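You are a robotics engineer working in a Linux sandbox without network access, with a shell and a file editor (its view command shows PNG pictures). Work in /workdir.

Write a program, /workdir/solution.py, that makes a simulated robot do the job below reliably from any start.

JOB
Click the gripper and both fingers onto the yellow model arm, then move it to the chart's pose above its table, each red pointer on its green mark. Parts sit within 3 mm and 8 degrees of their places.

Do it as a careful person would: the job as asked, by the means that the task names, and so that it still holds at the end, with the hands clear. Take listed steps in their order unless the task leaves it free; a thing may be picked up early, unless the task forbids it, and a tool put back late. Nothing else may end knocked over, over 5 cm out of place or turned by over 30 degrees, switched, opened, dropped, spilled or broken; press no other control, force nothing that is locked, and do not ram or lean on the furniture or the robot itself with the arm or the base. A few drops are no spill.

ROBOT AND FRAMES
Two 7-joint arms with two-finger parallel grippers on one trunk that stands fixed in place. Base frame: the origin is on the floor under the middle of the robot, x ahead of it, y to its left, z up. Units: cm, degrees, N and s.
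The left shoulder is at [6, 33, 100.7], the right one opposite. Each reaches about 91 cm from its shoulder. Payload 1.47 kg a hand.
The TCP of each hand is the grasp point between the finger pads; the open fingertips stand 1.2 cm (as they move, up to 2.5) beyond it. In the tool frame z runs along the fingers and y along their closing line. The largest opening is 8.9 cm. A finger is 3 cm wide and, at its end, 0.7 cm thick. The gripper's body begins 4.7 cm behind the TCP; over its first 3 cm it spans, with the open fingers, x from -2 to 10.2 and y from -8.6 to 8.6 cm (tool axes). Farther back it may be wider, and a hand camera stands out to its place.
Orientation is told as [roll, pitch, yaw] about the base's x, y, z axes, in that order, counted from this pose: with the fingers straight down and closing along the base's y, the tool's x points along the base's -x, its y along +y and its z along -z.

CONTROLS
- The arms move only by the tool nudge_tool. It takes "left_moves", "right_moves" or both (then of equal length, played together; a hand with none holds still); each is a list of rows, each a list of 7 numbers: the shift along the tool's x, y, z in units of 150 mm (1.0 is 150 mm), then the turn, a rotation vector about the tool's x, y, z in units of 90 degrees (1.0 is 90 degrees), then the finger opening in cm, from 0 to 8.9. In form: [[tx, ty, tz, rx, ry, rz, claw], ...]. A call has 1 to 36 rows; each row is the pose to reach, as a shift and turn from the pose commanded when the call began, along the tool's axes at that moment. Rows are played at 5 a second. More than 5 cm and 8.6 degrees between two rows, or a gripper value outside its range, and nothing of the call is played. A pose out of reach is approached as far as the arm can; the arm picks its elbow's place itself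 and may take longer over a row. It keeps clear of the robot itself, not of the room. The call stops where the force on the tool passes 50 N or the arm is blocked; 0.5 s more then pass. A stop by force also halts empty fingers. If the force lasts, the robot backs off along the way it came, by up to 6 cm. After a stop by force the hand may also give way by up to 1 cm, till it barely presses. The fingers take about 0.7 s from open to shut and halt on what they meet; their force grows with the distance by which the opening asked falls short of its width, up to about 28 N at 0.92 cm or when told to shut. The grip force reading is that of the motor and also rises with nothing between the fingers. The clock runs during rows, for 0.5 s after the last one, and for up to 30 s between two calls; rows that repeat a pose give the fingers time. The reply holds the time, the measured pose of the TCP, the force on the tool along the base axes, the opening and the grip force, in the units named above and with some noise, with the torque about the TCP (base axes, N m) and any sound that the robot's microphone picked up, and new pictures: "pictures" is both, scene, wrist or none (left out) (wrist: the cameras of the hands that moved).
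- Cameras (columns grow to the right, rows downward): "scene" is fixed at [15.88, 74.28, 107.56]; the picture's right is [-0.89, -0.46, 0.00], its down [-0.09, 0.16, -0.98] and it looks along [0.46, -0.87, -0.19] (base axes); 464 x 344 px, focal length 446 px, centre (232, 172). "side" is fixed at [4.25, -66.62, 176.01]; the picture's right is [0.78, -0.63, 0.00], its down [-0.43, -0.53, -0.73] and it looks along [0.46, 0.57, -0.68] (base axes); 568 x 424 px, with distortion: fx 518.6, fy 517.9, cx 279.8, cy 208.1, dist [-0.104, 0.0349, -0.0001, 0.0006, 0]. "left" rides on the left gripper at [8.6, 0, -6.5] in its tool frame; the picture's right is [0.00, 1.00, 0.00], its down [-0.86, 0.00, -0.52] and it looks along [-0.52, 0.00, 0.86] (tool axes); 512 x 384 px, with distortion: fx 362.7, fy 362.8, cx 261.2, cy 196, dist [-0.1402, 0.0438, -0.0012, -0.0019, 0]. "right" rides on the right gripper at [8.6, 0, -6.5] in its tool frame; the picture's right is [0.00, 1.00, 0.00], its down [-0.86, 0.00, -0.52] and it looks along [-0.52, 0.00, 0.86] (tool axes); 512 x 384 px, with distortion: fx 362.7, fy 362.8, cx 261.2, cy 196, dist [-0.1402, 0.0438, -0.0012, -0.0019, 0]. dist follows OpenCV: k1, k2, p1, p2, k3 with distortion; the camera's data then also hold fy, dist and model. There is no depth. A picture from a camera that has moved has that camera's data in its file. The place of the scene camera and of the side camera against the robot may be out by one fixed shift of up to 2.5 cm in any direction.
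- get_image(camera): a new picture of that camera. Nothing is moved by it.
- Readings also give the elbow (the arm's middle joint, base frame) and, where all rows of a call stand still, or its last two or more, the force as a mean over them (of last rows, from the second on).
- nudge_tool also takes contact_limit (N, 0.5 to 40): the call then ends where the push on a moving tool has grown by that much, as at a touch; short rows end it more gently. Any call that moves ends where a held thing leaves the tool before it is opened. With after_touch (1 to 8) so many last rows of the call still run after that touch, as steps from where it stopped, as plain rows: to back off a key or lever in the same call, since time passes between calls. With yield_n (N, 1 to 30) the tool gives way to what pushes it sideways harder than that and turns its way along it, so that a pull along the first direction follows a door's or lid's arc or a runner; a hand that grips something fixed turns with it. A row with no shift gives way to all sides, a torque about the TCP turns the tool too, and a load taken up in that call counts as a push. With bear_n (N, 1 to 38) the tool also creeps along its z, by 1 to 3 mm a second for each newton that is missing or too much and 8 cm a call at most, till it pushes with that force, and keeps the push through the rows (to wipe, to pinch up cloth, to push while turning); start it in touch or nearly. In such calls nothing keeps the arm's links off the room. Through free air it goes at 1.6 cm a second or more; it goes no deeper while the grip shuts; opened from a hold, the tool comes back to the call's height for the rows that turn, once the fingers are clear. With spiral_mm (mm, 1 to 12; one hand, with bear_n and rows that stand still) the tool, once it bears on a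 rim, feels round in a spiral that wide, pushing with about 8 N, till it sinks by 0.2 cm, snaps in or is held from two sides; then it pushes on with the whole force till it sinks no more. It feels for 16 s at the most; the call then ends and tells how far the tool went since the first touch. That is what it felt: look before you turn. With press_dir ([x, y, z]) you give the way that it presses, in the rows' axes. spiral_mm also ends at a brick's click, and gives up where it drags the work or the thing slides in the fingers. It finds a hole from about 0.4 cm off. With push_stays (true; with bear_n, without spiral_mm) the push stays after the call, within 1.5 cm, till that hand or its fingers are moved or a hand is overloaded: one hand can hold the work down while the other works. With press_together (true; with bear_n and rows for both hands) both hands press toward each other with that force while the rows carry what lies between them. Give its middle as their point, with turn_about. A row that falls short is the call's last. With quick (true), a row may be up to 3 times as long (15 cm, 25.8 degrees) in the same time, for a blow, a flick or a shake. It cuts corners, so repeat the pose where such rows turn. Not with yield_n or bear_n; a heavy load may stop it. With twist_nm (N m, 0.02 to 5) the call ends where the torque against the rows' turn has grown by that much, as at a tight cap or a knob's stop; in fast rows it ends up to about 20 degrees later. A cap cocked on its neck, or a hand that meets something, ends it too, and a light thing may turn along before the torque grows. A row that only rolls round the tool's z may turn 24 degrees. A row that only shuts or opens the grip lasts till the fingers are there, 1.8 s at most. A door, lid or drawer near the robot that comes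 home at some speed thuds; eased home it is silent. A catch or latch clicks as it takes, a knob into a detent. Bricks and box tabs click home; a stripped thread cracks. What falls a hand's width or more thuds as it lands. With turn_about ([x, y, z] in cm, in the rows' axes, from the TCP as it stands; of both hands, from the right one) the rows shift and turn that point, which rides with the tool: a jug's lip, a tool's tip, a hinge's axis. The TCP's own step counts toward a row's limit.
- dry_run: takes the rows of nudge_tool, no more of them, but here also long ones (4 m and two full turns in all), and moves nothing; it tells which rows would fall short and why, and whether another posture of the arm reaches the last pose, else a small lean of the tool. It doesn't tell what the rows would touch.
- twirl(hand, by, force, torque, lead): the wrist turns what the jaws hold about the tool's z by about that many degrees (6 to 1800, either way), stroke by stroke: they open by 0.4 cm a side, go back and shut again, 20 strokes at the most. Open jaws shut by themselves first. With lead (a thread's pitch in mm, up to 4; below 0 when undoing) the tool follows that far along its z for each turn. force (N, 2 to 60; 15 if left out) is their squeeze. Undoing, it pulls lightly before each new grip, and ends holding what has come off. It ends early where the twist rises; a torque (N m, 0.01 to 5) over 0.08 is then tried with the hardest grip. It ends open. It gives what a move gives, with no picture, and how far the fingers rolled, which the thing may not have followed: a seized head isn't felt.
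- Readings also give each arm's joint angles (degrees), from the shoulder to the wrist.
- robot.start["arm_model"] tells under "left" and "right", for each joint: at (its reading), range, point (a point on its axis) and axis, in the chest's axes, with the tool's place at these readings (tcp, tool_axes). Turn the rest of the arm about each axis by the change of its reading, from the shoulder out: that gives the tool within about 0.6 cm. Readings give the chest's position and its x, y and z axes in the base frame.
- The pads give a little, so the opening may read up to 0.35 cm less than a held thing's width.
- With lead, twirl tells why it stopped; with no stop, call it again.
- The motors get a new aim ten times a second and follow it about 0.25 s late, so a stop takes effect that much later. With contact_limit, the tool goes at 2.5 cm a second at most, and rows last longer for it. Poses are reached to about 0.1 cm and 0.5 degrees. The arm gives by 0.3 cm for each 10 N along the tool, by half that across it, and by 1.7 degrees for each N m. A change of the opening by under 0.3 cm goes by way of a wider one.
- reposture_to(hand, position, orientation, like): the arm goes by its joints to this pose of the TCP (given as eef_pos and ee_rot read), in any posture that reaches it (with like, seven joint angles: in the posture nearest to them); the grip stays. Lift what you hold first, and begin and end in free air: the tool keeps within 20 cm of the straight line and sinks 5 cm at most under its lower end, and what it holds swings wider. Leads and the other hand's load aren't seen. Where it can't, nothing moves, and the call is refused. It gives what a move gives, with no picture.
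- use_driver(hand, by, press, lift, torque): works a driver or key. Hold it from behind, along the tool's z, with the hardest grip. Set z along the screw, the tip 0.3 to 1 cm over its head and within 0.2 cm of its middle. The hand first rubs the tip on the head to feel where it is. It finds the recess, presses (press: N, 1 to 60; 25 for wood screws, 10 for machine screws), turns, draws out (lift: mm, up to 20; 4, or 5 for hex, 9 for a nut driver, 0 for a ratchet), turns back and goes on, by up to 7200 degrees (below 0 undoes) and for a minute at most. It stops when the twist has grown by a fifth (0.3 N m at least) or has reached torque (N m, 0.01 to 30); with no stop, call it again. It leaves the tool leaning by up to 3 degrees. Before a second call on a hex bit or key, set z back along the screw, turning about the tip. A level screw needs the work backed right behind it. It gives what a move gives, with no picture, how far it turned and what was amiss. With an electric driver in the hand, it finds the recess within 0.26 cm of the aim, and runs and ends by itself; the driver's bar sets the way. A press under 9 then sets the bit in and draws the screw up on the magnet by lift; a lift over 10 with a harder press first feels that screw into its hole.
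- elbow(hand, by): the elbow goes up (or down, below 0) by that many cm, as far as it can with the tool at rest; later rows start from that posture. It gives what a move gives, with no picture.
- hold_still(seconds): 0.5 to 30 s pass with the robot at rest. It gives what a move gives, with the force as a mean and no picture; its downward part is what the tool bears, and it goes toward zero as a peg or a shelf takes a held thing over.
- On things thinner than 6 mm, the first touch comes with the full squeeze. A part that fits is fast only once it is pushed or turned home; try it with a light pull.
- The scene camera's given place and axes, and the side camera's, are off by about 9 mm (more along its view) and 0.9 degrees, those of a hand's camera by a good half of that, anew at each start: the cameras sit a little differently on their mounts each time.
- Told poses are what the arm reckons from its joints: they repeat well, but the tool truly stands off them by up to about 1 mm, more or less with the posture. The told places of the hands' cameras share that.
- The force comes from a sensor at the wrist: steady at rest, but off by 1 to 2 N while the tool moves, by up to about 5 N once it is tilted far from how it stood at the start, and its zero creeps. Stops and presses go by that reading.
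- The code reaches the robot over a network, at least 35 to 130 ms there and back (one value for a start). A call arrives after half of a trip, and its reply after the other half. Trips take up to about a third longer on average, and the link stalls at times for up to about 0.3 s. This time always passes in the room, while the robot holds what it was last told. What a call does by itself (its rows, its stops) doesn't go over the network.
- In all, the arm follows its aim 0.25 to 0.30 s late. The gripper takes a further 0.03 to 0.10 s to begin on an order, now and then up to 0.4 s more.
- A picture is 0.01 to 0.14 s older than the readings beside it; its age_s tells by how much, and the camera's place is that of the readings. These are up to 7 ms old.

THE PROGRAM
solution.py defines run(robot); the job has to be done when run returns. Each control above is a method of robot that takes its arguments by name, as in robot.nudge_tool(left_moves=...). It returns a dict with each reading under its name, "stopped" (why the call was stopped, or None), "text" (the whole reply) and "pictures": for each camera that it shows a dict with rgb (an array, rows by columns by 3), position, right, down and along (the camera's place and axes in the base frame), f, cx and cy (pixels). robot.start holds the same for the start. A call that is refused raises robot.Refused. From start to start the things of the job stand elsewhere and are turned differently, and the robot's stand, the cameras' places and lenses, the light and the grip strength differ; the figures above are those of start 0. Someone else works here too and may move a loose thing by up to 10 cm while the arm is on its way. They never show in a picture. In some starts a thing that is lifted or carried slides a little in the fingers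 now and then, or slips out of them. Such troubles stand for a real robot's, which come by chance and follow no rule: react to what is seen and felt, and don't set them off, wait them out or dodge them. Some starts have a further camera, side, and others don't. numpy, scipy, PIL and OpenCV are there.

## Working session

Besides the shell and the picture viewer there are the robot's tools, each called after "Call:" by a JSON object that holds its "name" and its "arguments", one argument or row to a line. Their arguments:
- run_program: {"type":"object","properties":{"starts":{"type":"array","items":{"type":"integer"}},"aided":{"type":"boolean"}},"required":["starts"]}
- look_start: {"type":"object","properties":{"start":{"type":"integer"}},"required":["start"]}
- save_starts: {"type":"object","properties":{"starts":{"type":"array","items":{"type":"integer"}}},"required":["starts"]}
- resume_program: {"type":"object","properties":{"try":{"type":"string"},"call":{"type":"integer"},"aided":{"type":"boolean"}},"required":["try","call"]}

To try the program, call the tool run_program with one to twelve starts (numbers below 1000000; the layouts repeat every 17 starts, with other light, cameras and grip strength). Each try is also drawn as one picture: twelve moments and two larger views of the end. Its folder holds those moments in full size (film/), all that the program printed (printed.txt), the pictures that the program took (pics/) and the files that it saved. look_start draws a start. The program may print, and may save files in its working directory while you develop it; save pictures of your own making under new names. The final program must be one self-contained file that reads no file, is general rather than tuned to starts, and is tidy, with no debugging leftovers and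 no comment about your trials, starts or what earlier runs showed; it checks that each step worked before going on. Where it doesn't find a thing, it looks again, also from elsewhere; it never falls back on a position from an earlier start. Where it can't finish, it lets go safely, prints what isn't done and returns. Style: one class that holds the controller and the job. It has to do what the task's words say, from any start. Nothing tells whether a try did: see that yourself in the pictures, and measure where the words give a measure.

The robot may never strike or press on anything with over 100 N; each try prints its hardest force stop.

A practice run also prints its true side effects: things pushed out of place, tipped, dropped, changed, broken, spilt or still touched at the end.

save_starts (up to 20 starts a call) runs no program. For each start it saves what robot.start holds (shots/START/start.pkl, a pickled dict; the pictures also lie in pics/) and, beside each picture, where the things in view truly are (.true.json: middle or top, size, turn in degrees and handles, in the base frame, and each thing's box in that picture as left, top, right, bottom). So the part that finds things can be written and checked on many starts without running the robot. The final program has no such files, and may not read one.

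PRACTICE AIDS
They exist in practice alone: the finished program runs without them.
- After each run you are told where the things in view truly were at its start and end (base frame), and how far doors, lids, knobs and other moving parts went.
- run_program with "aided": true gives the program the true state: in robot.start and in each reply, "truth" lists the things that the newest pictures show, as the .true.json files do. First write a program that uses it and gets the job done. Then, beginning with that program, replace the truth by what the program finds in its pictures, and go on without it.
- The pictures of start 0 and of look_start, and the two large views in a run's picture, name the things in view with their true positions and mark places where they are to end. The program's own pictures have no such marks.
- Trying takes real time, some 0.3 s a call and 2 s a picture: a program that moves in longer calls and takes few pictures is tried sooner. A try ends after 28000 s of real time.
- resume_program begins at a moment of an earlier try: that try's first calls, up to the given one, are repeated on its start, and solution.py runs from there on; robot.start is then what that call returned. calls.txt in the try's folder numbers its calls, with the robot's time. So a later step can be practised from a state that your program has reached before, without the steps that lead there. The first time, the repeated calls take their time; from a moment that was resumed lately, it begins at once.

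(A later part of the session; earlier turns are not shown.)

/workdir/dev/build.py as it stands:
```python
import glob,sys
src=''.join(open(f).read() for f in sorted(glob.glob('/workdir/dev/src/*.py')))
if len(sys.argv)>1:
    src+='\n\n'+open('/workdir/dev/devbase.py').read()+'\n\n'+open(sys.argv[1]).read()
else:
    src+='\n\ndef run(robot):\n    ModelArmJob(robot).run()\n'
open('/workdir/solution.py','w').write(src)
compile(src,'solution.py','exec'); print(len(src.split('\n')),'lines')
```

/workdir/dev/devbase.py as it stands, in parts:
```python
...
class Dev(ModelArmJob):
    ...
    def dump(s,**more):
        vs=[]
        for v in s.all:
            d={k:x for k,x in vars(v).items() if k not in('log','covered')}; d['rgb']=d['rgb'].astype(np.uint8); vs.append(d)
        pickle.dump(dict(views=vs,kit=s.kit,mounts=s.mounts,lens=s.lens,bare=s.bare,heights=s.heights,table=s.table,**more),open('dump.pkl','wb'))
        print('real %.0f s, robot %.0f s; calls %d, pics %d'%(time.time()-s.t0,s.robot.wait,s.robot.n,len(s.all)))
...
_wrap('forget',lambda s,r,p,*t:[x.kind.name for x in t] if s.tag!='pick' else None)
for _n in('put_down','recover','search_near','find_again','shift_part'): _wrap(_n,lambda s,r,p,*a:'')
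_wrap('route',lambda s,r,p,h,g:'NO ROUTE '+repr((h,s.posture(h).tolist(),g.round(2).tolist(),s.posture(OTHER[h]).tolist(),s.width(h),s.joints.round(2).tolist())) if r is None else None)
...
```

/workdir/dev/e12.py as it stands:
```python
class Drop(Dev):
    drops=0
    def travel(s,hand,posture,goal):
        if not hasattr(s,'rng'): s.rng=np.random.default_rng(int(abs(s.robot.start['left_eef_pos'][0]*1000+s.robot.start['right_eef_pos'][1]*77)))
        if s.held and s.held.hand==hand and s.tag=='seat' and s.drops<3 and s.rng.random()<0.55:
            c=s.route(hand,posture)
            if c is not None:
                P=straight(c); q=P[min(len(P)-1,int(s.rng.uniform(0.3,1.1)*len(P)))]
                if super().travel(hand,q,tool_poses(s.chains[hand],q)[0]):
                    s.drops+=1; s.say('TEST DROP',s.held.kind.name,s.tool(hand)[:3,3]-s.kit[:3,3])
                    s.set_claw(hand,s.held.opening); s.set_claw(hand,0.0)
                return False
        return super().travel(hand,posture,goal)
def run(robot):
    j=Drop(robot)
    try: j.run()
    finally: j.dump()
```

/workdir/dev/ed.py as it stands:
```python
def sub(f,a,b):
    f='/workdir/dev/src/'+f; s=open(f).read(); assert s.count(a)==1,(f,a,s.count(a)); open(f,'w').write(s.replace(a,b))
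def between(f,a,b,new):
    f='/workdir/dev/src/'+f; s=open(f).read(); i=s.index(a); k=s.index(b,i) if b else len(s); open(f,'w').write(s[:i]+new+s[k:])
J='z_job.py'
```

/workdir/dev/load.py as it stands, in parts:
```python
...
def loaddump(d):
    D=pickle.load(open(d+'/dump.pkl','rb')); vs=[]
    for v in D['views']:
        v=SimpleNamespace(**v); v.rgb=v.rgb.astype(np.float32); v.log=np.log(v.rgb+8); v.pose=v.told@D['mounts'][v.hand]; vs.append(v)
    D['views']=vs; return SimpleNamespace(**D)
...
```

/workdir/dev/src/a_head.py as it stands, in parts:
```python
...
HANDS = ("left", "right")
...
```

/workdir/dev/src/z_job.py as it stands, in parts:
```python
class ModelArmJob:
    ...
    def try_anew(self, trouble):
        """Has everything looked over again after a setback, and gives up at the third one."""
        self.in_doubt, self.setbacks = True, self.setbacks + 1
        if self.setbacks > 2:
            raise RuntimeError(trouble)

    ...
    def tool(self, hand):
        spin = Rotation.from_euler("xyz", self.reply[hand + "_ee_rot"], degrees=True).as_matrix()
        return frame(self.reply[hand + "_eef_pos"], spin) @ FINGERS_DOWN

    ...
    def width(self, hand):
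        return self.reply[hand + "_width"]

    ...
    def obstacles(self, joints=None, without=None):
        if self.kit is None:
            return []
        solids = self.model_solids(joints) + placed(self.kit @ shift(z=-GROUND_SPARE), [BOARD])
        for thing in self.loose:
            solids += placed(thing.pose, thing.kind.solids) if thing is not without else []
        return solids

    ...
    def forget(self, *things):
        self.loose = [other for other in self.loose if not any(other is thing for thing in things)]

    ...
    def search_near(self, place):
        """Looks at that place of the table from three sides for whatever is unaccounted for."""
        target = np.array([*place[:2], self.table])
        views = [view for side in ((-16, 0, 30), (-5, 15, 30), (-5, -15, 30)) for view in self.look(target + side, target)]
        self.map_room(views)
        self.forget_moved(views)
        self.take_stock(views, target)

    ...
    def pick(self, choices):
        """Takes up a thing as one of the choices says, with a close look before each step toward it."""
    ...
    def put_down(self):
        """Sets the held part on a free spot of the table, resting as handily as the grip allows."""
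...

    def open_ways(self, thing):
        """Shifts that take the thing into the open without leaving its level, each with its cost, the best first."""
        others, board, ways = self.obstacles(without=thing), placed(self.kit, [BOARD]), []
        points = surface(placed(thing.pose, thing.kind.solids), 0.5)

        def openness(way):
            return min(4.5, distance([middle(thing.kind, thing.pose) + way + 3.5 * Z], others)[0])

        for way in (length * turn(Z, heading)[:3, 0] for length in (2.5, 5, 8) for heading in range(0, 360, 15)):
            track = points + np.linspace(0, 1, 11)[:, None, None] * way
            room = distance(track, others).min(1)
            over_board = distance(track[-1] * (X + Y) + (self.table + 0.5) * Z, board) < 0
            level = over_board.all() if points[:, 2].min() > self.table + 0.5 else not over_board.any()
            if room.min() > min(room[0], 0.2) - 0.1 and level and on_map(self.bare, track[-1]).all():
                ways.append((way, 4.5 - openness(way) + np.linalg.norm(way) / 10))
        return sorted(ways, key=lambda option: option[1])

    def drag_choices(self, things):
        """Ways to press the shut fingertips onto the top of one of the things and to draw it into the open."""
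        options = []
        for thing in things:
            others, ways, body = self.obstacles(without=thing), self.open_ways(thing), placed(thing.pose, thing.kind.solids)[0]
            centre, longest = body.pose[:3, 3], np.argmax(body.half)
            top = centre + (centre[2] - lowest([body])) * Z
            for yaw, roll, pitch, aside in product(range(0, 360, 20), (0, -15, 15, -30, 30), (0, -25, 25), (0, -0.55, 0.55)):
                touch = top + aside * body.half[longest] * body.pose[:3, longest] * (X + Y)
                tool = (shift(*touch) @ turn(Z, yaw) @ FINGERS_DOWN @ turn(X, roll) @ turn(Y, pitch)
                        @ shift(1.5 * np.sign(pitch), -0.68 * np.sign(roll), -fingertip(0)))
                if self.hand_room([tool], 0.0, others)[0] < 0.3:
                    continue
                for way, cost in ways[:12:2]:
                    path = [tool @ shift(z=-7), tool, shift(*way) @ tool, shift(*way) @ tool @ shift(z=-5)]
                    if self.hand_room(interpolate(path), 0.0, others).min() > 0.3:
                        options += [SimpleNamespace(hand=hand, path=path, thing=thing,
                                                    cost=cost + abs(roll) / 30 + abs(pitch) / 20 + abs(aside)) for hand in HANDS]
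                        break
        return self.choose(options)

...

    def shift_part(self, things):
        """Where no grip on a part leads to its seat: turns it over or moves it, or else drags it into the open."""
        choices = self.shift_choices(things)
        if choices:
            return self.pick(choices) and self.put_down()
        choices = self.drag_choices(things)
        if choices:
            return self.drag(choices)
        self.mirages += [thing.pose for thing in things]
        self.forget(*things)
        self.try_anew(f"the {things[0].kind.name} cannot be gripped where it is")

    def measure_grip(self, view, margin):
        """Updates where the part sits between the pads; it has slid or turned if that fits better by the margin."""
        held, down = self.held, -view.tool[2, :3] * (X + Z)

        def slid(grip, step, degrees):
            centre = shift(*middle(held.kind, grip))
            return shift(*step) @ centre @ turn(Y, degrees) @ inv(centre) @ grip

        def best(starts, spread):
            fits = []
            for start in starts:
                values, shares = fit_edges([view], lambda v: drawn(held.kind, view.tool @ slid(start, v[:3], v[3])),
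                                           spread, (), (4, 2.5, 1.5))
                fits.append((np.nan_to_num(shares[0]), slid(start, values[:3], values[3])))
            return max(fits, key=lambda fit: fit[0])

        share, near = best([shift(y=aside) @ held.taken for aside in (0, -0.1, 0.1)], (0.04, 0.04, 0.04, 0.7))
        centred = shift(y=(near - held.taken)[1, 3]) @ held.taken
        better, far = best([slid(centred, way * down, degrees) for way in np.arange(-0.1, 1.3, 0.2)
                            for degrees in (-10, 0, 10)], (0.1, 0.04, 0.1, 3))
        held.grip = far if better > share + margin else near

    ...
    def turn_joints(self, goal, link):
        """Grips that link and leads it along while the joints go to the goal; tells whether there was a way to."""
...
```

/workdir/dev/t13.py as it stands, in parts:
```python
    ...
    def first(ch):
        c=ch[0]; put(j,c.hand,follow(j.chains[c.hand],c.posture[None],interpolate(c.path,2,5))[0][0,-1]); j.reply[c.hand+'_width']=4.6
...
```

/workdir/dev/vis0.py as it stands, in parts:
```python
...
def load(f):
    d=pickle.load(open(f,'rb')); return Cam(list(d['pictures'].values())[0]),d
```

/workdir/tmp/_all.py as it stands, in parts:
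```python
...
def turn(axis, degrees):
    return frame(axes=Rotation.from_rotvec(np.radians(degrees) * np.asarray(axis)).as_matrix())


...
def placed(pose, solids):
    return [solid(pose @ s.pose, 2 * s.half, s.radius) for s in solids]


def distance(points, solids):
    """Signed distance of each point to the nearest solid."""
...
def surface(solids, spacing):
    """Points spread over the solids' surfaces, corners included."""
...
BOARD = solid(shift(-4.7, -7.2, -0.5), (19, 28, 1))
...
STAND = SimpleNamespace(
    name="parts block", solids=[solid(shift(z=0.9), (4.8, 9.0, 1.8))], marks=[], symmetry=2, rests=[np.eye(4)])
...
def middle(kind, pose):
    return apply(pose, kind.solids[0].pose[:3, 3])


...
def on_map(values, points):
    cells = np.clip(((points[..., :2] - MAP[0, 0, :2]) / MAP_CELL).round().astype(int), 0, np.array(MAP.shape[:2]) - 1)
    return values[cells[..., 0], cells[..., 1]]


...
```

```bash
cd /workdir/dev; cat > /workdir/tmp/edit4.py <<'E'
from ed import *
between(J,'    def open_ways(self, thing):','    def drag_choices(self',
'''    def open_ways(self, thing):
        """Shifts that take the thing into the open, best without leaving its level; each with its cost, the best first."""
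        others, board, ways = self.obstacles(without=thing), placed(self.kit, [BOARD]), []
        points = surface(placed(thing.pose, thing.kind.solids), 0.5)
        for way in (length * turn(Z, heading)[:3, 0] for length in (2.5, 5, 8) for heading in range(0, 360, 15)):
            track = points + np.linspace(0, 1, 11)[:, None, None] * way
            room = distance(track, others).min(1)
            over_board = distance(track[-1] * (X + Y) + (self.table + 0.5) * Z, board) < 0
            on_edge = over_board.any() and not over_board.all()
            if room.min() > min(room[0], 0.2) - 0.1 and not on_edge and on_map(self.bare, track[-1]).all():
                steps_down = points[:, 2].min() > self.table + 0.5 and not over_board.any()
                openness = min(4.5, distance([middle(thing.kind, thing.pose) + way + 3.5 * Z], others)[0])
                ways.append((way, 4.5 - openness + np.linalg.norm(way) / 10 + 3 * steps_down))
        return sorted(ways, key=lambda option: option[1])

''')
between(J,'    def shift_part(self, things):','    def measure_grip(self',
'''    def turn_over(self, choices):
        if self.pick(choices):
            self.put_down()

    def shift_part(self, things):
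        """Where no grip on a part leads to its seat: sets it down anew, or else drags it into the open.

        Where the model arm stands in the way, its turret is swung aside first.
        """
        standing, means = self.joints, [(self.shift_choices, self.turn_over), (self.drag_choices, self.drag)]
        for swing, (plan, act) in product((0, -60, 60), means):
            self.joints = swung = standing + [swing, 0, 0, 0, 0]
            choices, self.joints = plan(things), standing
            if choices and (not swing or self.turn_joints(swung, 2)):
                return act(plan(things) if swing else choices)
        self.mirages += [thing.pose for thing in things]
        self.forget(*things)
        self.try_anew(f"the {things[0].kind.name} cannot be gripped where it is")

''')
E
PYTHONPATH=. python3 /workdir/tmp/edit4.py
sed -i "s/for _n in('put_down','recover','search_near','find_again','shift_part')/_wrap('drag',lambda s,r,p,c:c and (c[0].hand,c[0].path[1][:3,3]-s.kit[:3,3],(c[0].path[2]-c[0].path[1])[:2,3],c[0].path[1][2,:3]))\nfor _n in('put_down','recover','search_near','find_again','shift_part')/" devbase.py
cat > e14.py <<'E'
class Res(Dev):
    def __init__(s,robot):
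        now=robot.start; D=pickle.load(open('/workdir/runs/027_start61/dump.pkl','rb'))
        class R:
            start=pickle.load(open('/workdir/shots/61/start.pkl','rb')); Refused=robot.Refused
            def __getattr__(q,n): return getattr(robot,n)
        super().__init__(R())
        s.reply=robot.hold_still(seconds=0.5); s.aim={h:s.tool(h) for h in HANDS}; s.claw={h:min(8.9,s.width(h)) for h in HANDS}
        s.kit,s.mounts,s.bare,s.heights,s.table=[D[k] for k in('kit','mounts','bare','heights','table')]
        s.seated=[True,True,False]; s.goal=np.array([-30.,30,60,90,90])
        s.loose=[SimpleNamespace(kind=STAND,pose=p,merit=1) for n,p in D['views'][-1]['loose'] if n==STAND.name]
        s.search_near(np.array([58,12,74.])); s.in_doubt=True
        s.find_kit=s.read_goal=lambda:None; s.survey=lambda v:[]
def run(robot):
    j=Res(robot)
    try: j.run()
    finally: j.dump()
E
python3 build.py e14.py
```

```text
1909 lines
```

Call:
{"name": "save_starts", "arguments": {
  "starts": [61]
}}

```text
shots/61: start.pkl, pics/000_scene.true.json, pics/000_right.true.json, pics/000_left.true.json, pics/000_side.true.json
```

Call:
{"name": "resume_program", "arguments": {
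  "try": "026_start61",
  "call": 124,
  "aided": true
}}

```text
start 61: the program ran to its end; ended at 505 s after 189 calls; force stops 0; side effects: none; picture: runs/029_start61/film.png
truly, at the start (base frame, cm): model gripper middle [67.0, -12.9, 75.2], turned -5.0 degrees; model finger middle [63.4, 18.4, 75.9], turned 60.0 degrees; model finger middle [52.3, 5.7, 76.9], turned 146.0 degrees; model arm flange middle [60.5, 9.7, 98.5], turned to 0.0 degrees (shut -30.0, open 150.0); model arm wrist middle [60.5, 9.7, 96.2], turned to -60.0 degrees (shut -90.0, open 120.0); model forearm middle [59.1, 15.6, 92.2], turned to 120.0 degrees (shut 0.0, open 120.0); model arm boom middle [58.1, 13.9, 86.3], turned to -60.0 degrees (shut -60.0, open 60.0); model arm turret middle [61.8, 10.4, 81.9], turned to 30.0 degrees (shut -120.0, open 120.0); parts block middle [52.7, 25.0, 74.9], turned -90.0 degrees; red hose plug middle [41.4, 45.3, 74.7], turned -7.0 degrees; black hose plug middle [52.2, 46.3, 74.7], turned -7.0 degrees
truly, at the end (base frame, cm): model gripper middle [51.5, -4.8, 89.2], turned -31.0 degrees; model finger middle [52.7, -5.4, 86.9], turned 149.0 degrees; model finger middle [50.4, -4.1, 86.9], turned 148.0 degrees; red hose plug middle [41.4, 45.3, 74.7], turned -7.0 degrees
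truly, parts that move: model arm flange turns from -30 (shut) to 150 (open) degrees: 0 at the start, 0 to 90.1 on the way, 90 at the end; model arm wrist turns from -90 (shut) to 120 (open) degrees: -60 at the start, -60.3 to 89.7 on the way, 89.7 at the end; model forearm turns from 0 (shut) to 120 (open) degrees: 120 at the start, 60.9 to 120 on the way, 60.9 at the end; model arm boom turns from -60 (shut) to 60 (open) degrees: -60 at the start, -60 to 29.4 on the way, 29.4 at the end; model arm turret turns from -120 (shut) to 120 (open) degrees: 30 at the start, -30.2 to 30.5 on the way, -30.2 at the end
Done: parts mounted, all pointers on their marks.
real 259 s, robot 220 s; calls 188, pics 23
```

```bash
cd /workdir/runs; cut -c 1-210 029_start61/log.txt | head -42; cd /workdir/dev; cat > t24.py <<'E'
from load import *
D=loaddump('/workdir/runs/029_start61')
for k,v in enumerate(D.views): print(k,v.tag,[(t['centre'],t['yaw'],t['tilt']) for t in v.truth if 'finger' in t['name'] and t['centre'][2]<99])
E
python3 t24.py | head -20
```

```text
take_stock [13-13 v2 cpu 1] parts block [-8.7  14.83] z1.0 m1.00 err [0.   0.02 0.05] tilt 0/0 | finger [-6.8   2.83] z0.0 m1.59 err [-0.04 -0.06  0.01] tilt 90/90
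search_near [0-13 v2 cpu 1] 
take_stock [13-13 v2 cpu 0] parts block [-8.7  14.83] z1.0 m1.00 err [0.   0.02 0.05] tilt 0/0 | finger [-6.8   2.83] z0.0 m1.59 err [-0.04 -0.06  0.01] tilt 90/90
parts_seen [20-20 v4 cpu 0] ([True, True, False], array([0.94, 0.67, 0.11]))
inspect [13-20 v4 cpu 3] (array([ 30.63, -59.82, 119.97, -59.58,  -0.07]), [30.0, -60.0, 120.0, -59.7, 0.1], array([-60.  ,  93.52, -59.  , 150.  ,  88.4 ]))
   [26 nudge_tool] ['heard: click, click']
turn_joints [20-28 v4 cpu 1] (True, 2, array([-29.37, -59.82, 119.97, -59.58,  -0.07]), [-29.3, -60.0, 120.0, -59.9, 0.0])
   [36 nudge_tool] ["stopped in row 11 (right hand): the force on the tool changed by as much as was asked; the commanded pose now lies on the row's li"]
forget [38-38 v4 cpu 0] ['finger']
take_stock [54-54 v7 cpu 0] parts block [-8.7  14.83] z1.0 m1.00 err [0.   0.02 0.05] tilt 0/0 | finger [-8.94  3.57] z0.0 m1.62 err [ 0.02  0.07 -0.04] tilt 90/90
search_near [38-54 v7 cpu 1] 
drag [28-54 v7 cpu 1] ('right', array([-6.05,  3.34,  3.62]), array([-2.41,  0.65]), array([ 0.  ,  0.5 , -0.87]))
shift_part [20-54 v7 cpu 16] 
parts_seen [69-69 v9 cpu 0] ([True, True, False], array([0.85, 0.71, 0.19]))
inspect [54-69 v9 cpu 3] (array([-28.87, -60.25, 120.27, -59.62,   2.82]), [-29.3, -60.0, 120.0, -59.9, 0.0], array([ -2.52,  92.48, -58.  , 148.61,  89.7 ]))
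   [78 nudge_tool] ['heard: click, click']
turn_joints [69-80 v9 cpu 1] (True, 2, array([ 30.  , -60.25, 120.27, -59.62,   2.82]), [30.1, -60.0, 120.0, -59.9, 0.0])
parts_seen [92-92 v11 cpu 0] ([True, True, False], array([0.93, 0.65, 0.11]))
inspect [80-92 v11 cpu 3] (array([ 30.91, -59.9 , 120.07, -59.89,   0.92]), [30.1, -60.0, 120.0, -59.9, 0.0], array([-60.52,  93.52, -58.  , 150.  ,  90.98]))
pick [92-105 v13 cpu 0] (True, 'right', 'total 3.0 lean 30 open 3.4', array([0.73]), 1.19)
   [107 nudge_tool] ["stopped in row 27 (right hand): the force on the tool changed by as much as was asked; the commanded pose now lies on the row's li"]
take_stock [120-120 v16 cpu 0] parts block [-8.7  14.83] z1.0 m1.00 err [0.   0.02 0.05] tilt 0/0 | finger [-21.44  -5.93] z0.0 m1.64 err [-0.04  0.07 -0.01] tilt 90/90
search_near [109-120 v16 cpu 1] 
put_down [105-120 v16 cpu 1] 
shift_part [92-120 v16 cpu 3] 
pick [120-136 v18 cpu 0] (True, 'left', 'total 3.9 lean 0 open 3.4', array([0.75]), 1.19)
measure_grip [143-143 v19 cpu 0] (array([0.07]), array([-0.06, -0.1 , -0.05]), 'err [-0.08  0.2  -0.01] tilt 0/0')
measure_seat [143-143 v19 cpu 0] (2, (array([-0.03, -0.01, -0.  , -0.02,  0.28]), array([0.21])))
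   [145 nudge_tool] ['heard: snap']
parts_seen [149-149 v20 cpu 0] ([True, True, True], array([0.88, 0.77, 0.83]))
seat [136-149 v20 cpu 1] [True, True, True]
   [157 nudge_tool] ['heard: click, click, click']
turn_joints [149-159 v20 cpu 1] (True, 4, array([ 30.91, -59.9 , 120.07, -59.89,  90.  ]), [30.1, -60.0, 120.0, -60.0, 90.1])
   [169 nudge_tool] ['heard: click, click, click, click']
   [170 nudge_tool] ['heard: click, click, click']
turn_joints [159-172 v20 cpu 2] (True, 3, array([-30.,  30.,  60.,  90.,  90.]), [-30.2, 29.4, 60.9, 89.7, 90.0])
parts_seen [184-184 v22 cpu 0] ([True, True, True], array([0.88, 0.94, 0.95]))
inspect [172-184 v22 cpu 3] (array([-30.  ,  29.75,  60.92,  89.33,  90.74]), [-30.2, 29.4, 60.9, 89.7, 90.0], array([-1.43,  2.  , -2.  ,  0.  ,  1.56]))
check [184-184 v22 cpu 0] True
0 search_near [([55.7, 13.4, 75.6], 179.0, 90)]
1 search_near [([55.7, 13.4, 75.6], 179.0, 90)]
2 search_near [([55.7, 13.4, 75.6], 179.0, 90)]
3 inspect [([55.7, 13.4, 75.6], 179.0, 90)]
4 inspect [([55.7, 13.4, 75.6], 179.0, 90)]
5 search_near [([53.5, 14.0, 75.6], -164.0, 90)]
6 search_near [([53.5, 14.0, 75.6], -164.0, 90)]
7 search_near [([53.5, 14.0, 75.6], -164.0, 90)]
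8 inspect [([53.5, 14.0, 75.6], -164.0, 90)]
9 inspect [([53.5, 14.0, 75.6], -164.0, 90)]
10 inspect [([53.5, 14.0, 75.6], -164.0, 90)]
11 inspect [([53.5, 14.0, 75.6], -164.0, 90)]
12 pick [([53.5, 14.0, 75.6], -164.0, 90)]
13 pick [([53.5, 14.0, 75.6], -164.0, 90)]
14 search_near [([41.1, 4.2, 74.6], 180.0, 90)]
15 search_near [([41.1, 4.2, 74.6], 180.0, 90)]
16 search_near [([41.1, 4.2, 74.6], 180.0, 90)]
17 pick [([41.1, 4.2, 74.6], 180.0, 90)]
18 pick [([41.1, 4.2, 74.6], 180.0, 90)]
19 seat []
```

```bash
cd /workdir/dev; sed -e 's/s.rng.uniform(0.3,1.1)/s.rng.uniform(0.65,1.2)/; s/s.drops<3 and s.rng.random()<0.55/s.drops<2 and s.rng.random()<0.6/' e12.py > e15.py; python3 build.py e15.py; cat summ.py
```

```text
1909 lines
import sys,glob,re
for d in sorted(glob.glob(f'/workdir/runs/{sys.argv[1]}_*'),key=lambda d:int(d.split('start')[-1])):
    L=open(d+'/log.txt').read(); P=open(d+'/printed.txt').read().strip().split('\n')
    c=lambda p:len(re.findall(p,L,re.M))
    print(d.split('/')[-1],'picks %d/%d tries %d drops %d shift %d again %d insp %d noroute %d noview %d refused %d pop %d leant %d turns %d |'%(c(r'^pick.*\(True'),c('^pick'),c('^measure_grip'),c('^recover'),c('^shift_part'),c('^find_again'),c('^inspect'),c('NO ROUTE'),c('NO VIEW'),c('REFUSED'),c('pop'),c('leant'),c('^turn_joints')),' / '.join(p[:60] for p in P if not p.startswith('real')))
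```

Call:
{"name": "run_program", "arguments": {
  "starts": [62,63,64,65,66,67,68,69,70,71],
  "aided": true
}}

```text
start 62: the program ran to its end; ended at 691 s after 504 calls; force stops 0; side effects: ma gripper on the floor; picture: runs/030_start62/film.png
truly, at the start (base frame, cm): model gripper middle [45.2, -36.0, 75.2], turned -58.0 degrees; model finger middle [48.2, -30.6, 75.9], turned -43.0 degrees; model finger middle [67.6, 2.4, 75.9], turned 100.0 degrees; model forearm middle [64.1, -4.4, 92.2], turned to 120.0 degrees (shut 0.0, open 120.0); model arm flange middle [65.5, -10.3, 98.5], turned to 0.0 degrees (shut -30.0, open 150.0); model arm wrist middle [65.5, -10.3, 96.2], turned to -60.0 degrees (shut -90.0, open 120.0); model arm boom middle [63.1, -6.1, 86.3], turned to -60.0 degrees (shut -60.0, open 60.0); parts block middle [57.7, 5.0, 74.9], turned -90.0 degrees; model arm turret middle [66.8, -9.6, 81.9], turned to 30.0 degrees (shut -120.0, open 120.0); red hose plug middle [46.4, 25.3, 74.7], turned -7.0 degrees; black hose plug middle [57.2, 26.3, 74.7], turned -7.0 degrees
truly, at the end (base frame, cm): model gripper middle [10.4, -51.2, 1.3], turned 23.0 degrees; model finger middle [46.5, -33.2, 74.6], turned -28.0 degrees; model finger middle [67.6, 2.4, 75.9], turned 100.0 degrees
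truly, parts that move: model forearm turns from 0 (shut) to 120 (open) degrees: 120 at the start, 120 to 120 on the way, 120 at the end; model arm flange turns from -30 (shut) to 150 (open) degrees: 0 at the start, 0 to 0 on the way, 0 at the end; model arm wrist turns from -90 (shut) to 120 (open) degrees: -60 at the start, -60 to -60 on the way, -60 at the end; model arm boom turns from -60 (shut) to 60 (open) degrees: -60 at the start, -60 to -60 on the way, -60 at the end; model arm turret turns from -120 (shut) to 120 (open) degrees: 30 at the start, 30 to 30 on the way, 30 at the end
Stopped: the gripper was not found
Not done: the gripper is not mounted; the finger is not mounted; the finger is not mounted; the model arm is not confirmed in the chart's pose
real 649 s, robot 568 s; calls 504, pics 107

start 63: the program ran to its end; ended at 794 s after 516 calls; force stops 0; side effects: none; picture: runs/030_start63/film.png
truly, at the start (base frame, cm): model gripper middle [55.3, -30.7, 75.2], turned 48.0 degrees; model finger middle [63.8, 13.7, 75.9], turned 3.0 degrees; model finger middle [60.9, 7.6, 75.9], turned 59.0 degrees; model forearm middle [54.1, 0.6, 92.2], turned to 120.0 degrees (shut 0.0, open 120.0); model arm flange middle [55.5, -5.3, 98.5], turned to 0.0 degrees (shut -30.0, open 150.0); model arm wrist middle [55.5, -5.3, 96.2], turned to -60.0 degrees (shut -90.0, open 120.0); model arm boom middle [53.1, -1.1, 86.3], turned to -60.0 degrees (shut -60.0, open 60.0); model arm turret middle [56.8, -4.6, 81.9], turned to 30.0 degrees (shut -120.0, open 120.0); parts block middle [47.7, 10.0, 74.9], turned -90.0 degrees; black hose plug middle [47.2, 31.3, 74.7], turned -7.0 degrees; red hose plug middle [36.4, 30.3, 74.7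], turned -7.0 degrees; yellow hose plug middle [43.6, 37.8, 74.7], turned -7.0 degrees; green hose plug middle [50.8, 40.8, 74.7], turned -7.0 degrees; blue hose plug middle [40.0, 41.8, 74.7], turned -7.0 degrees
truly, at the end (base frame, cm): model gripper middle [46.6, -19.9, 89.1], turned -30.0 degrees; model finger middle [45.5, -19.3, 86.7], turned -31.0 degrees; model finger middle [47.7, -20.6, 86.7], turned 151.0 degrees; blue hose plug middle [40.0, 41.8, 74.7], turned -7.0 degrees; model arm wrist middle [46.6, -19.9, 93.1], turned to 89.3 degrees (shut -90.0, open 120.0)
truly, parts that move: model forearm turns from 0 (shut) to 120 (open) degrees: 120 at the start, 60.5 to 120 on the way, 60.5 at the end; model arm flange turns from -30 (shut) to 150 (open) degrees: 0 at the start, -0.3 to 90 on the way, 90 at the end; model arm wrist turns from -90 (shut) to 120 (open) degrees: -60 at the start, -60.3 to 89.4 on the way, 89.3 at the end; model arm boom turns from -60 (shut) to 60 (open) degrees: -60 at the start, -60 to 30.1 on the way, 30.1 at the end; model arm turret turns from -120 (shut) to 120 (open) degrees: 30 at the start, -30.1 to 30.2 on the way, -29.8 at the end
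Done: parts mounted, all pointers on their marks.
real 766 s, robot 641 s; calls 516, pics 84

start 64: the program ran to its end; ended at 1099 s after 730 calls; force stops 0; side effects: none; picture: runs/030_start64/film.png
truly, at the start (base frame, cm): model gripper middle [54.6, -26.5, 75.2], turned -143.0 degrees; model finger middle [33.7, -9.5, 75.9], turned -166.0 degrees; model finger middle [51.2, -10.5, 76.9], turned -37.0 degrees; model forearm middle [54.1, 5.6, 92.2], turned to 120.0 degrees (shut 0.0, open 120.0); model arm flange middle [55.5, -0.3, 98.5], turned to 0.0 degrees (shut -30.0, open 150.0); model arm wrist middle [55.5, -0.3, 96.2], turned to -60.0 degrees (shut -90.0, open 120.0); model arm boom middle [53.1, 3.9, 86.3], turned to -60.0 degrees (shut -60.0, open 60.0); model arm turret middle [56.8, 0.4, 81.9], turned to 30.0 degrees (shut -120.0, open 120.0); parts block middle [47.7, 15.0, 74.9], turned -90.0 degrees; model arm chart middle [73.4, -31.9, 87.3], turned -100.0 degrees; black hose plug middle [47.2, 36.3, 74.7], turned -7.0 degrees; red hose plug middle [36.4, 35.3, 74.7], turned -7.0 degrees
truly, at the end (base frame, cm): model gripper middle [46.5, -14.9, 89.3], turned -30.0 degrees; model finger middle [47.6, -15.5, 86.9], turned 60.0 degrees; model finger middle [45.4, -14.2, 86.9], turned 149.0 degrees; blue hose plug middle [40.0, 46.8, 74.7], turned -7.0 degrees; red hose plug middle [36.4, 35.3, 74.7], turned -7.0 degrees; yellow hose plug middle [43.6, 42.8, 74.7], turned -7.0 degrees
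truly, parts that move: model forearm turns from 0 (shut) to 120 (open) degrees: 120 at the start, 60.1 to 120 on the way, 60.1 at the end; model arm flange turns from -30 (shut) to 150 (open) degrees: 0 at the start, -0.1 to 90 on the way, 90 at the end; model arm wrist turns from -90 (shut) to 120 (open) degrees: -60 at the start, -60.3 to 89.9 on the way, 89.9 at the end; model arm boom turns from -60 (shut) to 60 (open) degrees: -60 at the start, -60 to 29.8 on the way, 29.8 at the end; model arm turret turns from -120 (shut) to 120 (open) degrees: 30 at the start, -30 to 89.7 on the way, -30 at the end
Done: parts mounted, all pointers on their marks.
real 987 s, robot 780 s; calls 730, pics 126

start 65: the program ran to its end; ended at 509 s after 339 calls; force stops 0; side effects: none; picture: runs/030_start65/film.png
truly, at the start (base frame, cm): model gripper middle [43.7, -32.7, 75.2], turned -49.0 degrees; model finger middle [36.1, -1.5, 75.9], turned 12.0 degrees; model finger middle [53.7, -10.2, 76.9], turned 116.0 degrees; model forearm middle [54.1, 5.6, 92.2], turned to 120.0 degrees (shut 0.0, open 120.0); model arm flange middle [55.5, -0.3, 98.5], turned to 0.0 degrees (shut -30.0, open 150.0); model arm wrist middle [55.5, -0.3, 96.2], turned to -60.0 degrees (shut -90.0, open 120.0); model arm boom middle [53.1, 3.9, 86.3], turned to -60.0 degrees (shut -60.0, open 60.0); model arm turret middle [56.8, 0.4, 81.9], turned to 30.0 degrees (shut -120.0, open 120.0); parts block middle [47.7, 15.0, 74.9], turned -90.0 degrees; model arm chart middle [74.5, -27.9, 87.3], turned -103.0 degrees; black hose plug middle [47.2, 36.3, 74.7], turned -7.0 degrees; red hose plug middle [36.4, 35.3, 74.7], turned -7.0 degrees
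truly, at the end (base frame, cm): model gripper middle [46.6, -14.8, 89.4], turned -30.0 degrees; model finger middle [47.7, -15.5, 87.0], turned -29.0 degrees; model finger middle [45.5, -14.2, 87.0], turned -31.0 degrees; blue hose plug middle [40.0, 46.8, 74.7], turned -7.0 degrees; red hose plug middle [36.4, 35.3, 74.7], turned -7.0 degrees; yellow hose plug middle [43.6, 42.8, 74.7], turned -7.0 degrees
truly, parts that move: model forearm turns from 0 (shut) to 120 (open) degrees: 120 at the start, 60 to 120 on the way, 60 at the end; model arm flange turns from -30 (shut) to 150 (open) degrees: 0 at the start, -0.1 to 90.6 on the way, 90 at the end; model arm wrist turns from -90 (shut) to 120 (open) degrees: -60 at the start, -64.3 to 90.5 on the way, 90.5 at the end; model arm boom turns from -60 (shut) to 60 (open) degrees: -60 at the start, -60 to 29.5 on the way, 29.5 at the end; model arm turret turns from -120 (shut) to 120 (open) degrees: 30 at the start, -29.9 to 30 on the way, -29.9 at the end
Done: parts mounted, all pointers on their marks.
real 603 s, robot 502 s; calls 339, pics 57

start 66: the program ran to its end; ended at 673 s after 514 calls; force stops 0; side effects: ma finger1 on the floor; picture: runs/030_start66/film.png
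truly, at the start (base frame, cm): model gripper middle [40.0, -2.1, 75.2], turned -3.0 degrees; model finger middle [44.2, 5.7, 75.9], turned -49.0 degrees; model finger middle [54.9, 26.0, 75.9], turned -150.0 degrees; model arm flange middle [60.5, 4.7, 98.5], turned to 0.0 degrees (shut -30.0, open 150.0); model arm wrist middle [60.5, 4.7, 96.2], turned to -60.0 degrees (shut -90.0, open 120.0); model forearm middle [59.1, 10.6, 92.2], turned to 120.0 degrees (shut 0.0, open 120.0); black hose plug middle [52.2, 41.3, 74.7], turned -7.0 degrees; parts block middle [52.7, 20.0, 74.9], turned -90.0 degrees; model arm boom middle [58.1, 8.9, 86.3], turned to -60.0 degrees (shut -60.0, open 60.0); yellow hose plug middle [48.6, 47.8, 74.7], turned -7.0 degrees; green hose plug middle [55.8, 50.8, 74.7], turned -7.0 degrees; model arm turret middle [61.8, 5.4, 81.9], turned to 30.0 degrees (shut -120.0, open 120.0); blue hose plug middle [45.0, 51.8, 74.7], turned -7.0 degrees; model arm chart middle [83.6, -17.8, 87.3], turned -92.0 degrees
truly, at the end (base frame, cm): model gripper middle [60.5, 4.7, 100.2], turned 120.0 degrees; model finger middle [61.2, 3.6, 102.5], turned 30.0 degrees; model finger middle [31.6, 18.8, 0.6], turned 93.0 degrees
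truly, parts that move: model arm flange turns from -30 (shut) to 150 (open) degrees: 0 at the start, 0 to 0 on the way, 0 at the end; model arm wrist turns from -90 (shut) to 120 (open) degrees: -60 at the start, -60.1 to -59.9 on the way, -59.9 at the end; model forearm turns from 0 (shut) to 120 (open) degrees: 120 at the start, 120 to 120 on the way, 120 at the end; model arm boom turns from -60 (shut) to 60 (open) degrees: -60 at the start, -60 to -60 on the way, -60 at the end; model arm turret turns from -120 (shut) to 120 (open) degrees: 30 at the start, 30 to 30 on the way, 30 at the end
Stopped: the finger cannot be gripped where it is
Not done: the finger is not mounted; the model arm is not confirmed in the chart's pose
real 694 s, robot 606 s; calls 514, pics 111

start 67: the program ran to its end; ended at 708 s after 431 calls; force stops 0; side effects: none; picture: runs/030_start67/film.png
truly, at the start (base frame, cm): model gripper middle [47.8, -20.4, 75.2], turned 22.0 degrees; model finger middle [58.6, 0.2, 76.9], turned -96.0 degrees; model finger middle [57.9, 24.2, 74.6], turned -61.0 degrees; model forearm middle [59.1, 15.6, 92.2], turned to 120.0 degrees (shut 0.0, open 120.0); model arm flange middle [60.5, 9.7, 98.5], turned to 0.0 degrees (shut -30.0, open 150.0); model arm wrist middle [60.5, 9.7, 96.2], turned to -60.0 degrees (shut -90.0, open 120.0); model arm boom middle [58.1, 13.9, 86.3], turned to -60.0 degrees (shut -60.0, open 60.0); parts block middle [49.8, 24.2, 74.9], turned -82.0 degrees; model arm turret middle [61.8, 10.4, 81.9], turned to 30.0 degrees (shut -120.0, open 120.0); red hose plug middle [41.4, 45.3, 74.7], turned -7.0 degrees; black hose plug middle [52.2, 46.3, 74.7], turned -7.0 degrees; yellow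 hose plug middle [48.6, 52.8, 74.7], turned -7.0 degrees
truly, at the end (base frame, cm): model gripper middle [51.6, -4.8, 89.2], turned 150.0 degrees; model finger middle [52.7, -5.5, 86.9], turned -30.0 degrees; model finger middle [50.4, -4.1, 86.9], turned 59.0 degrees; red hose plug middle [41.4, 45.3, 74.7], turned -7.0 degrees
truly, parts that move: model forearm turns from 0 (shut) to 120 (open) degrees: 120 at the start, 60.5 to 120 on the way, 60.5 at the end; model arm flange turns from -30 (shut) to 150 (open) degrees: 0 at the start, -0.1 to 90 on the way, 90 at the end; model arm wrist turns from -90 (shut) to 120 (open) degrees: -60 at the start, -60.6 to 89.9 on the way, 89.9 at the end; model arm boom turns from -60 (shut) to 60 (open) degrees: -60 at the start, -60 to 29.7 on the way, 29.7 at the end; model arm turret turns from -120 (shut) to 120 (open) degrees: 30 at the start, -30.1 to 30.1 on the way, -30 at the end
Done: parts mounted, all pointers on their marks.
real 715 s, robot 610 s; calls 431, pics 66

start 68: the program ran to its end; ended at 650 s after 465 calls; force stops 0; side effects: ma gripper on the floor; picture: runs/030_start68/film.png
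truly, at the start (base frame, cm): model gripper middle [45.7, -7.4, 75.2], turned -105.0 degrees; model finger middle [75.9, 25.9, 75.9], turned -60.0 degrees; model finger middle [48.7, 8.4, 75.9], turned 123.0 degrees; model forearm middle [64.1, 10.6, 92.2], turned to 120.0 degrees (shut 0.0, open 120.0); model arm boom middle [63.1, 8.9, 86.3], turned to -60.0 degrees (shut -60.0, open 60.0); model arm flange middle [65.5, 4.7, 98.5], turned to 0.0 degrees (shut -30.0, open 150.0); model arm wrist middle [65.5, 4.7, 96.2], turned to -60.0 degrees (shut -90.0, open 120.0); parts block middle [57.7, 20.0, 74.9], turned -90.0 degrees; red hose plug middle [46.4, 40.3, 74.7], turned -7.0 degrees; black hose plug middle [57.2, 41.3, 74.7], turned -7.0 degrees; model arm turret middle [66.8, 5.4, 81.9], turned to 30.0 degrees (shut -120.0, open 120.0); yellow hose plug middle [53.6, 47.8, 74.7], turned -7.0 degrees; blue hose plug middle [50.0, 51.8, 74.7], turned -7.0 degrees; green hose plug middle [60.8, 50.8, 74.7], turned -7.0 degrees; model arm chart middle [84.5, -14.8, 87.3], turned -101.0 degrees
truly, at the end (base frame, cm): model gripper middle [20.5, -25.5, 1.2], turned 108.0 degrees; model finger middle [75.9, 25.9, 75.9], turned -60.0 degrees; model finger middle [48.7, 8.4, 75.9], turned 123.0 degrees
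truly, parts that move: model forearm turns from 0 (shut) to 120 (open) degrees: 120 at the start, 120 to 120 on the way, 120 at the end; model arm boom turns from -60 (shut) to 60 (open) degrees: -60 at the start, -60 to -60 on the way, -60 at the end; model arm flange turns from -30 (shut) to 150 (open) degrees: 0 at the start, 0 to 0 on the way, 0 at the end; model arm wrist turns from -90 (shut) to 120 (open) degrees: -60 at the start, -60 to -60 on the way, -60 at the end; model arm turret turns from -120 (shut) to 120 (open) degrees: 30 at the start, 30 to 30 on the way, 30 at the end
Stopped: the gripper was not found
Not done: the gripper is not mounted; the finger is not mounted; the finger is not mounted; the model arm is not confirmed in the chart's pose
real 632 s, robot 549 s; calls 465, pics 107

start 69: the program ran to its end; ended at 423 s after 288 calls; force stops 0; side effects: none; picture: runs/030_start69/film.png
truly, at the start (base frame, cm): model gripper middle [29.0, -4.3, 75.2], turned -146.0 degrees; model finger middle [25.6, 8.9, 75.9], turned -30.0 degrees; model finger middle [37.4, 8.9, 76.9], turned 103.0 degrees; model arm flange middle [45.5, 19.7, 98.5], turned to 0.0 degrees (shut -30.0, open 150.0); model forearm middle [44.1, 25.6, 92.2], turned to 120.0 degrees (shut 0.0, open 120.0); model arm wrist middle [45.5, 19.7, 96.2], turned to -60.0 degrees (shut -90.0, open 120.0); model arm boom middle [43.1, 23.9, 86.3], turned to -60.0 degrees (shut -60.0, open 60.0); model arm turret middle [46.8, 20.4, 81.9], turned to 30.0 degrees (shut -120.0, open 120.0); parts block middle [37.7, 35.0, 74.9], turned -90.0 degrees; black hose plug middle [37.2, 56.3, 74.7], turned -7.0 degrees; model arm chart middle [70.1, -4.8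, 87.3], turned -99.0 degrees; red hose plug middle [26.4, 55.3, 74.7], turned -7.0 degrees; yellow hose plug middle [33.6, 62.8, 74.7], turned -7.0 degrees
truly, at the end (base frame, cm): model gripper middle [36.6, 5.3, 89.2], turned -30.0 degrees; model finger middle [35.5, 6.0, 86.9], turned -121.0 degrees; model finger middle [37.7, 4.7, 86.9], turned 150.0 degrees; red hose plug middle [26.4, 55.3, 74.7], turned -7.0 degrees; black hose plug middle [37.2, 56.3, 74.7], turned -7.0 degrees; yellow hose plug middle [33.6, 62.8, 74.7], turned -7.0 degrees; blue hose plug middle [30.0, 66.8, 74.7], turned -7.0 degrees; parts block middle [37.7, 35.0, 74.9], turned -90.0 degrees; green hose plug middle [40.8, 65.8, 74.7], turned -7.0 degrees
truly, parts that move: model arm flange turns from -30 (shut) to 150 (open) degrees: 0 at the start, -0.3 to 90 on the way, 90 at the end; model forearm turns from 0 (shut) to 120 (open) degrees: 120 at the start, 60.9 to 120 on the way, 60.9 at the end; model arm wrist turns from -90 (shut) to 120 (open) degrees: -60 at the start, -60.8 to 90.5 on the way, 90.5 at the end; model arm boom turns from -60 (shut) to 60 (open) degrees: -60 at the start, -60 to 29.4 on the way, 29.4 at the end; model arm turret turns from -120 (shut) to 120 (open) degrees: 30 at the start, -30.2 to 30.1 on the way, -30.2 at the end
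Stopped: the right arm found no way to its parking place
Not done: the model arm is not confirmed in the chart's pose
real 395 s, robot 326 s; calls 288, pics 49

start 70: the program ran to its end; ended at 368 s after 243 calls; force stops 0; side effects: none; picture: runs/030_start70/film.png
truly, at the start (base frame, cm): model gripper middle [47.1, -7.7, 75.2], turned -74.0 degrees; model finger middle [58.5, -5.4, 76.9], turned -58.0 degrees; model finger middle [48.9, -13.1, 75.9], turned -95.0 degrees; model forearm middle [64.1, 0.6, 92.2], turned to 120.0 degrees (shut 0.0, open 120.0); model arm flange middle [65.5, -5.3, 98.5], turned to 0.0 degrees (shut -30.0, open 150.0); model arm wrist middle [65.5, -5.3, 96.2], turned to -60.0 degrees (shut -90.0, open 120.0); model arm boom middle [63.1, -1.1, 86.3], turned to -60.0 degrees (shut -60.0, open 60.0); parts block middle [57.7, 10.0, 74.9], turned -90.0 degrees; red hose plug middle [46.4, 30.3, 74.7], turned -7.0 degrees; model arm turret middle [66.8, -4.6, 81.9], turned to 30.0 degrees (shut -120.0, open 120.0); black hose plug middle [57.2, 31.3, 74.7], turned -7.0 degrees; yellow hose plug middle [53.6, 37.8, 74.7], turned -7.0 degrees; blue hose plug middle [50.0, 41.8, 74.7], turned -7.0 degrees; green hose plug middle [60.8, 40.8, 74.7], turned -7.0 degrees
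truly, at the end (base frame, cm): model gripper middle [56.6, -19.9, 89.1], turned -29.0 degrees; model finger middle [55.4, -19.3, 86.8], turned -29.0 degrees; model finger middle [57.7, -20.6, 86.8], turned 62.0 degrees
truly, parts that move: model forearm turns from 0 (shut) to 120 (open) degrees: 120 at the start, 60.2 to 120 on the way, 60.3 at the end; model arm flange turns from -30 (shut) to 150 (open) degrees: 0 at the start, -0.1 to 90.1 on the way, 90 at the end; model arm wrist turns from -90 (shut) to 120 (open) degrees: -60 at the start, -60.4 to 89.3 on the way, 89.3 at the end; model arm boom turns from -60 (shut) to 60 (open) degrees: -60 at the start, -60 to 30.2 on the way, 30.2 at the end; model arm turret turns from -120 (shut) to 120 (open) degrees: 30 at the start, -29.9 to 30 on the way, -29.9 at the end
Done: parts mounted, all pointers on their marks.
real 373 s, robot 317 s; calls 243, pics 42

start 71: the program ran to its end; ended at 726 s after 435 calls; force stops 0; side effects: none; picture: runs/030_start71/film.png
truly, at the start (base frame, cm): model gripper middle [50.4, -16.1, 75.2], turned 95.0 degrees; model finger middle [39.9, -0.8, 75.9], turned 6.0 degrees; model finger middle [54.1, 12.9, 76.9], turned 150.0 degrees; model arm flange middle [55.5, 19.7, 98.5], turned to 0.0 degrees (shut -30.0, open 150.0); model arm wrist middle [55.5, 19.7, 96.2], turned to -60.0 degrees (shut -90.0, open 120.0); model forearm middle [54.1, 25.6, 92.2], turned to 120.0 degrees (shut 0.0, open 120.0); model arm boom middle [53.1, 23.9, 86.3], turned to -60.0 degrees (shut -60.0, open 60.0); model arm turret middle [56.8, 20.4, 81.9], turned to 30.0 degrees (shut -120.0, open 120.0); parts block middle [47.7, 35.0, 74.9], turned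 -90.0 degrees; model arm chart middle [77.5, -7.8, 87.3], turned -76.0 degrees
truly, at the end (base frame, cm): model gripper middle [46.6, 5.1, 89.1], turned 149.0 degrees; model finger middle [47.7, 4.4, 86.7], turned -121.0 degrees; model finger middle [45.4, 5.7, 86.7], turned 150.0 degrees; red hose plug middle [36.4, 55.3, 74.7], turned -7.0 degrees; blue hose plug middle [40.0, 66.8, 74.7], turned -7.0 degrees
truly, parts that move: model arm flange turns from -30 (shut) to 150 (open) degrees: 0 at the start, -2 to 90 on the way, 90 at the end; model arm wrist turns from -90 (shut) to 120 (open) degrees: -60 at the start, -60.2 to 89.2 on the way, 89.2 at the end; model forearm turns from 0 (shut) to 120 (open) degrees: 120 at the start, 60.6 to 120 on the way, 60.6 at the end; model arm boom turns from -60 (shut) to 60 (open) degrees: -60 at the start, -60 to 30.1 on the way, 30.1 at the end; model arm turret turns from -120 (shut) to 120 (open) degrees: 30 at the start, -29.9 to 90.1 on the way, -29.9 at the end
Done: parts mounted, all pointers on their marks.
real 710 s, robot 578 s; calls 435, pics 71
```

```bash
cd /workdir; python3 dev/summ.py 030; grep -H "TEST DROP\|left the tool\|^drag" runs/030_*/log.txt | cut -c 10-150; echo; grep -A30 "^turn_joints" runs/030_start69/log.txt | cut -c 1-330 | tail -12; echo; grep -B3 -A3 "TEST DROP" runs/030_start66/log.txt | cut -c 1-200
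```

```text
030_start62 picks 1/1 tries 0 drops 1 shift 0 again 3 insp 4 noroute 0 noview 0 refused 0 pop 0 leant 0 turns 0 | Stopped: the gripper was not found / Not done: the gripper is not mounted; the finger is not moun
030_start63 picks 5/8 tries 7 drops 2 shift 2 again 2 insp 6 noroute 0 noview 0 refused 3 pop 0 leant 0 turns 4 | Done: parts mounted, all pointers on their marks.
030_start64 picks 4/11 tries 2 drops 2 shift 5 again 3 insp 8 noroute 4 noview 0 refused 0 pop 0 leant 0 turns 6 | Done: parts mounted, all pointers on their marks.
030_start65 picks 5/8 tries 4 drops 2 shift 1 again 0 insp 5 noroute 0 noview 0 refused 0 pop 0 leant 0 turns 2 | Done: parts mounted, all pointers on their marks.
030_start66 picks 3/4 tries 2 drops 1 shift 1 again 4 insp 4 noroute 0 noview 0 refused 0 pop 0 leant 0 turns 0 | Stopped: the finger cannot be gripped where it is / Not done: the finger is not mounted; the model arm is not co
030_start67 picks 5/7 tries 3 drops 1 shift 2 again 1 insp 7 noroute 0 noview 0 refused 1 pop 0 leant 2 turns 7 | Done: parts mounted, all pointers on their marks.
030_start68 picks 1/1 tries 0 drops 1 shift 0 again 3 insp 4 noroute 0 noview 0 refused 0 pop 0 leant 0 turns 0 | Stopped: the gripper was not found / Not done: the gripper is not mounted; the finger is not moun
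030_start69 picks 5/5 tries 4 drops 2 shift 0 again 1 insp 3 noroute 0 noview 0 refused 6 pop 0 leant 0 turns 2 | Stopped: the right arm found no way to its parking place / Not done: the model arm is not confirmed in the chart's pose
030_start70 picks 5/5 tries 3 drops 2 shift 1 again 0 insp 4 noroute 0 noview 0 refused 0 pop 0 leant 0 turns 2 | Done: parts mounted, all pointers on their marks.
030_start71 picks 5/8 tries 2 drops 2 shift 3 again 1 insp 6 noroute 0 noview 0 refused 0 pop 0 leant 0 turns 5 | Done: parts mounted, all pointers on their marks.
start62/log.txt:TEST DROP gripper [-1.89 -1.26 32.27]
start63/log.txt:TEST DROP gripper [ 0.14 -5.53 30.5 ]
start63/log.txt:TEST DROP finger [-2.15  3.18 36.02]
start64/log.txt:TEST DROP gripper [-0.5  -1.17 30.18]
start64/log.txt:TEST DROP finger [-2.19 -2.02 37.31]
start65/log.txt:TEST DROP finger [-0.25 -1.59 32.67]
start65/log.txt:TEST DROP finger [-3.57 -0.43 35.15]
start66/log.txt:TEST DROP finger [-1.18  3.85 31.49]
start67/log.txt:TEST DROP finger [-2.6   2.56 31.4 ]
start68/log.txt:TEST DROP gripper [-2.61 -0.96 34.39]
start69/log.txt:TEST DROP gripper [-1.09 -0.2  29.88]
start69/log.txt:TEST DROP finger [-4.67 -2.56 33.92]
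start70/log.txt:TEST DROP gripper [-1.55  0.64 30.42]
start70/log.txt:TEST DROP finger [-2.45 -0.77 39.42]
start71/log.txt:TEST DROP gripper [-1.13 -0.12 29.82]
start71/log.txt:TEST DROP finger [-0.34 -1.56 32.79]
start71/log.txt:drag [318-340 v59 cpu 1] ('right', array([  8.06, -24.68,   3.  ]), array([-2.41, -0.65]), array([-0.37,  0.5 , -0.78]))

turn_joints [251-261 v48 cpu 5] (True, 4, array([ 29.8 , -60.1 , 120.1 , -60.44,  90.  ]), [30.1, -60.0, 120.0, -60.3, 89.7])
   [273 nudge_tool] ['heard: click, click, click, click']
   [274 nudge_tool] ['heard: click, click, click, click']
   [275 nudge_tool] ['heard: click, click, click, click']
   [277 nudge_tool] ['right hand out of reach, approached as far as the arm can: row 3 (row 3: the arm would meet the other arm; short by 1.2 cm and 0.0']
turn_joints [261-277 v48 cpu 4] (True, 3, array([-30.,  30.,  60.,  90.,  90.]), [-30.2, 29.4, 60.9, 90.5, 90.0])
   [278 reposture_to] REFUSED it found no way there; nothing moved
   [279 reposture_to] REFUSED it found no way there; nothing moved
   [280 reposture_to] REFUSED it found no way there; nothing moved
   [281 reposture_to] REFUSED it found no way there; nothing moved
   [282 reposture_to] REFUSED it found no way there; nothing moved
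   [283 reposture_to] REFUSED it found no way there; nothing moved

parts_seen [102-102 v19 cpu 0] ([True, True, False], array([0.81, 0.8 , 0.17]))
seat [90-102 v19 cpu 1] [True, True, False]
pick [102-114 v21 cpu 0] (True, 'left', 'total 3.1 lean 0 open 3.4', array([0.75]), 1.2)
TEST DROP finger [-1.18  3.85 31.49]
   [117 nudge_tool] ['heard: thud, thud']
take_stock [136-136 v24 cpu 0] parts block [-8.69 14.84] z1.0 m1.63 err [0.   0.07 0.03] tilt 0/0
search_near [120-136 v24 cpu 2] 
```

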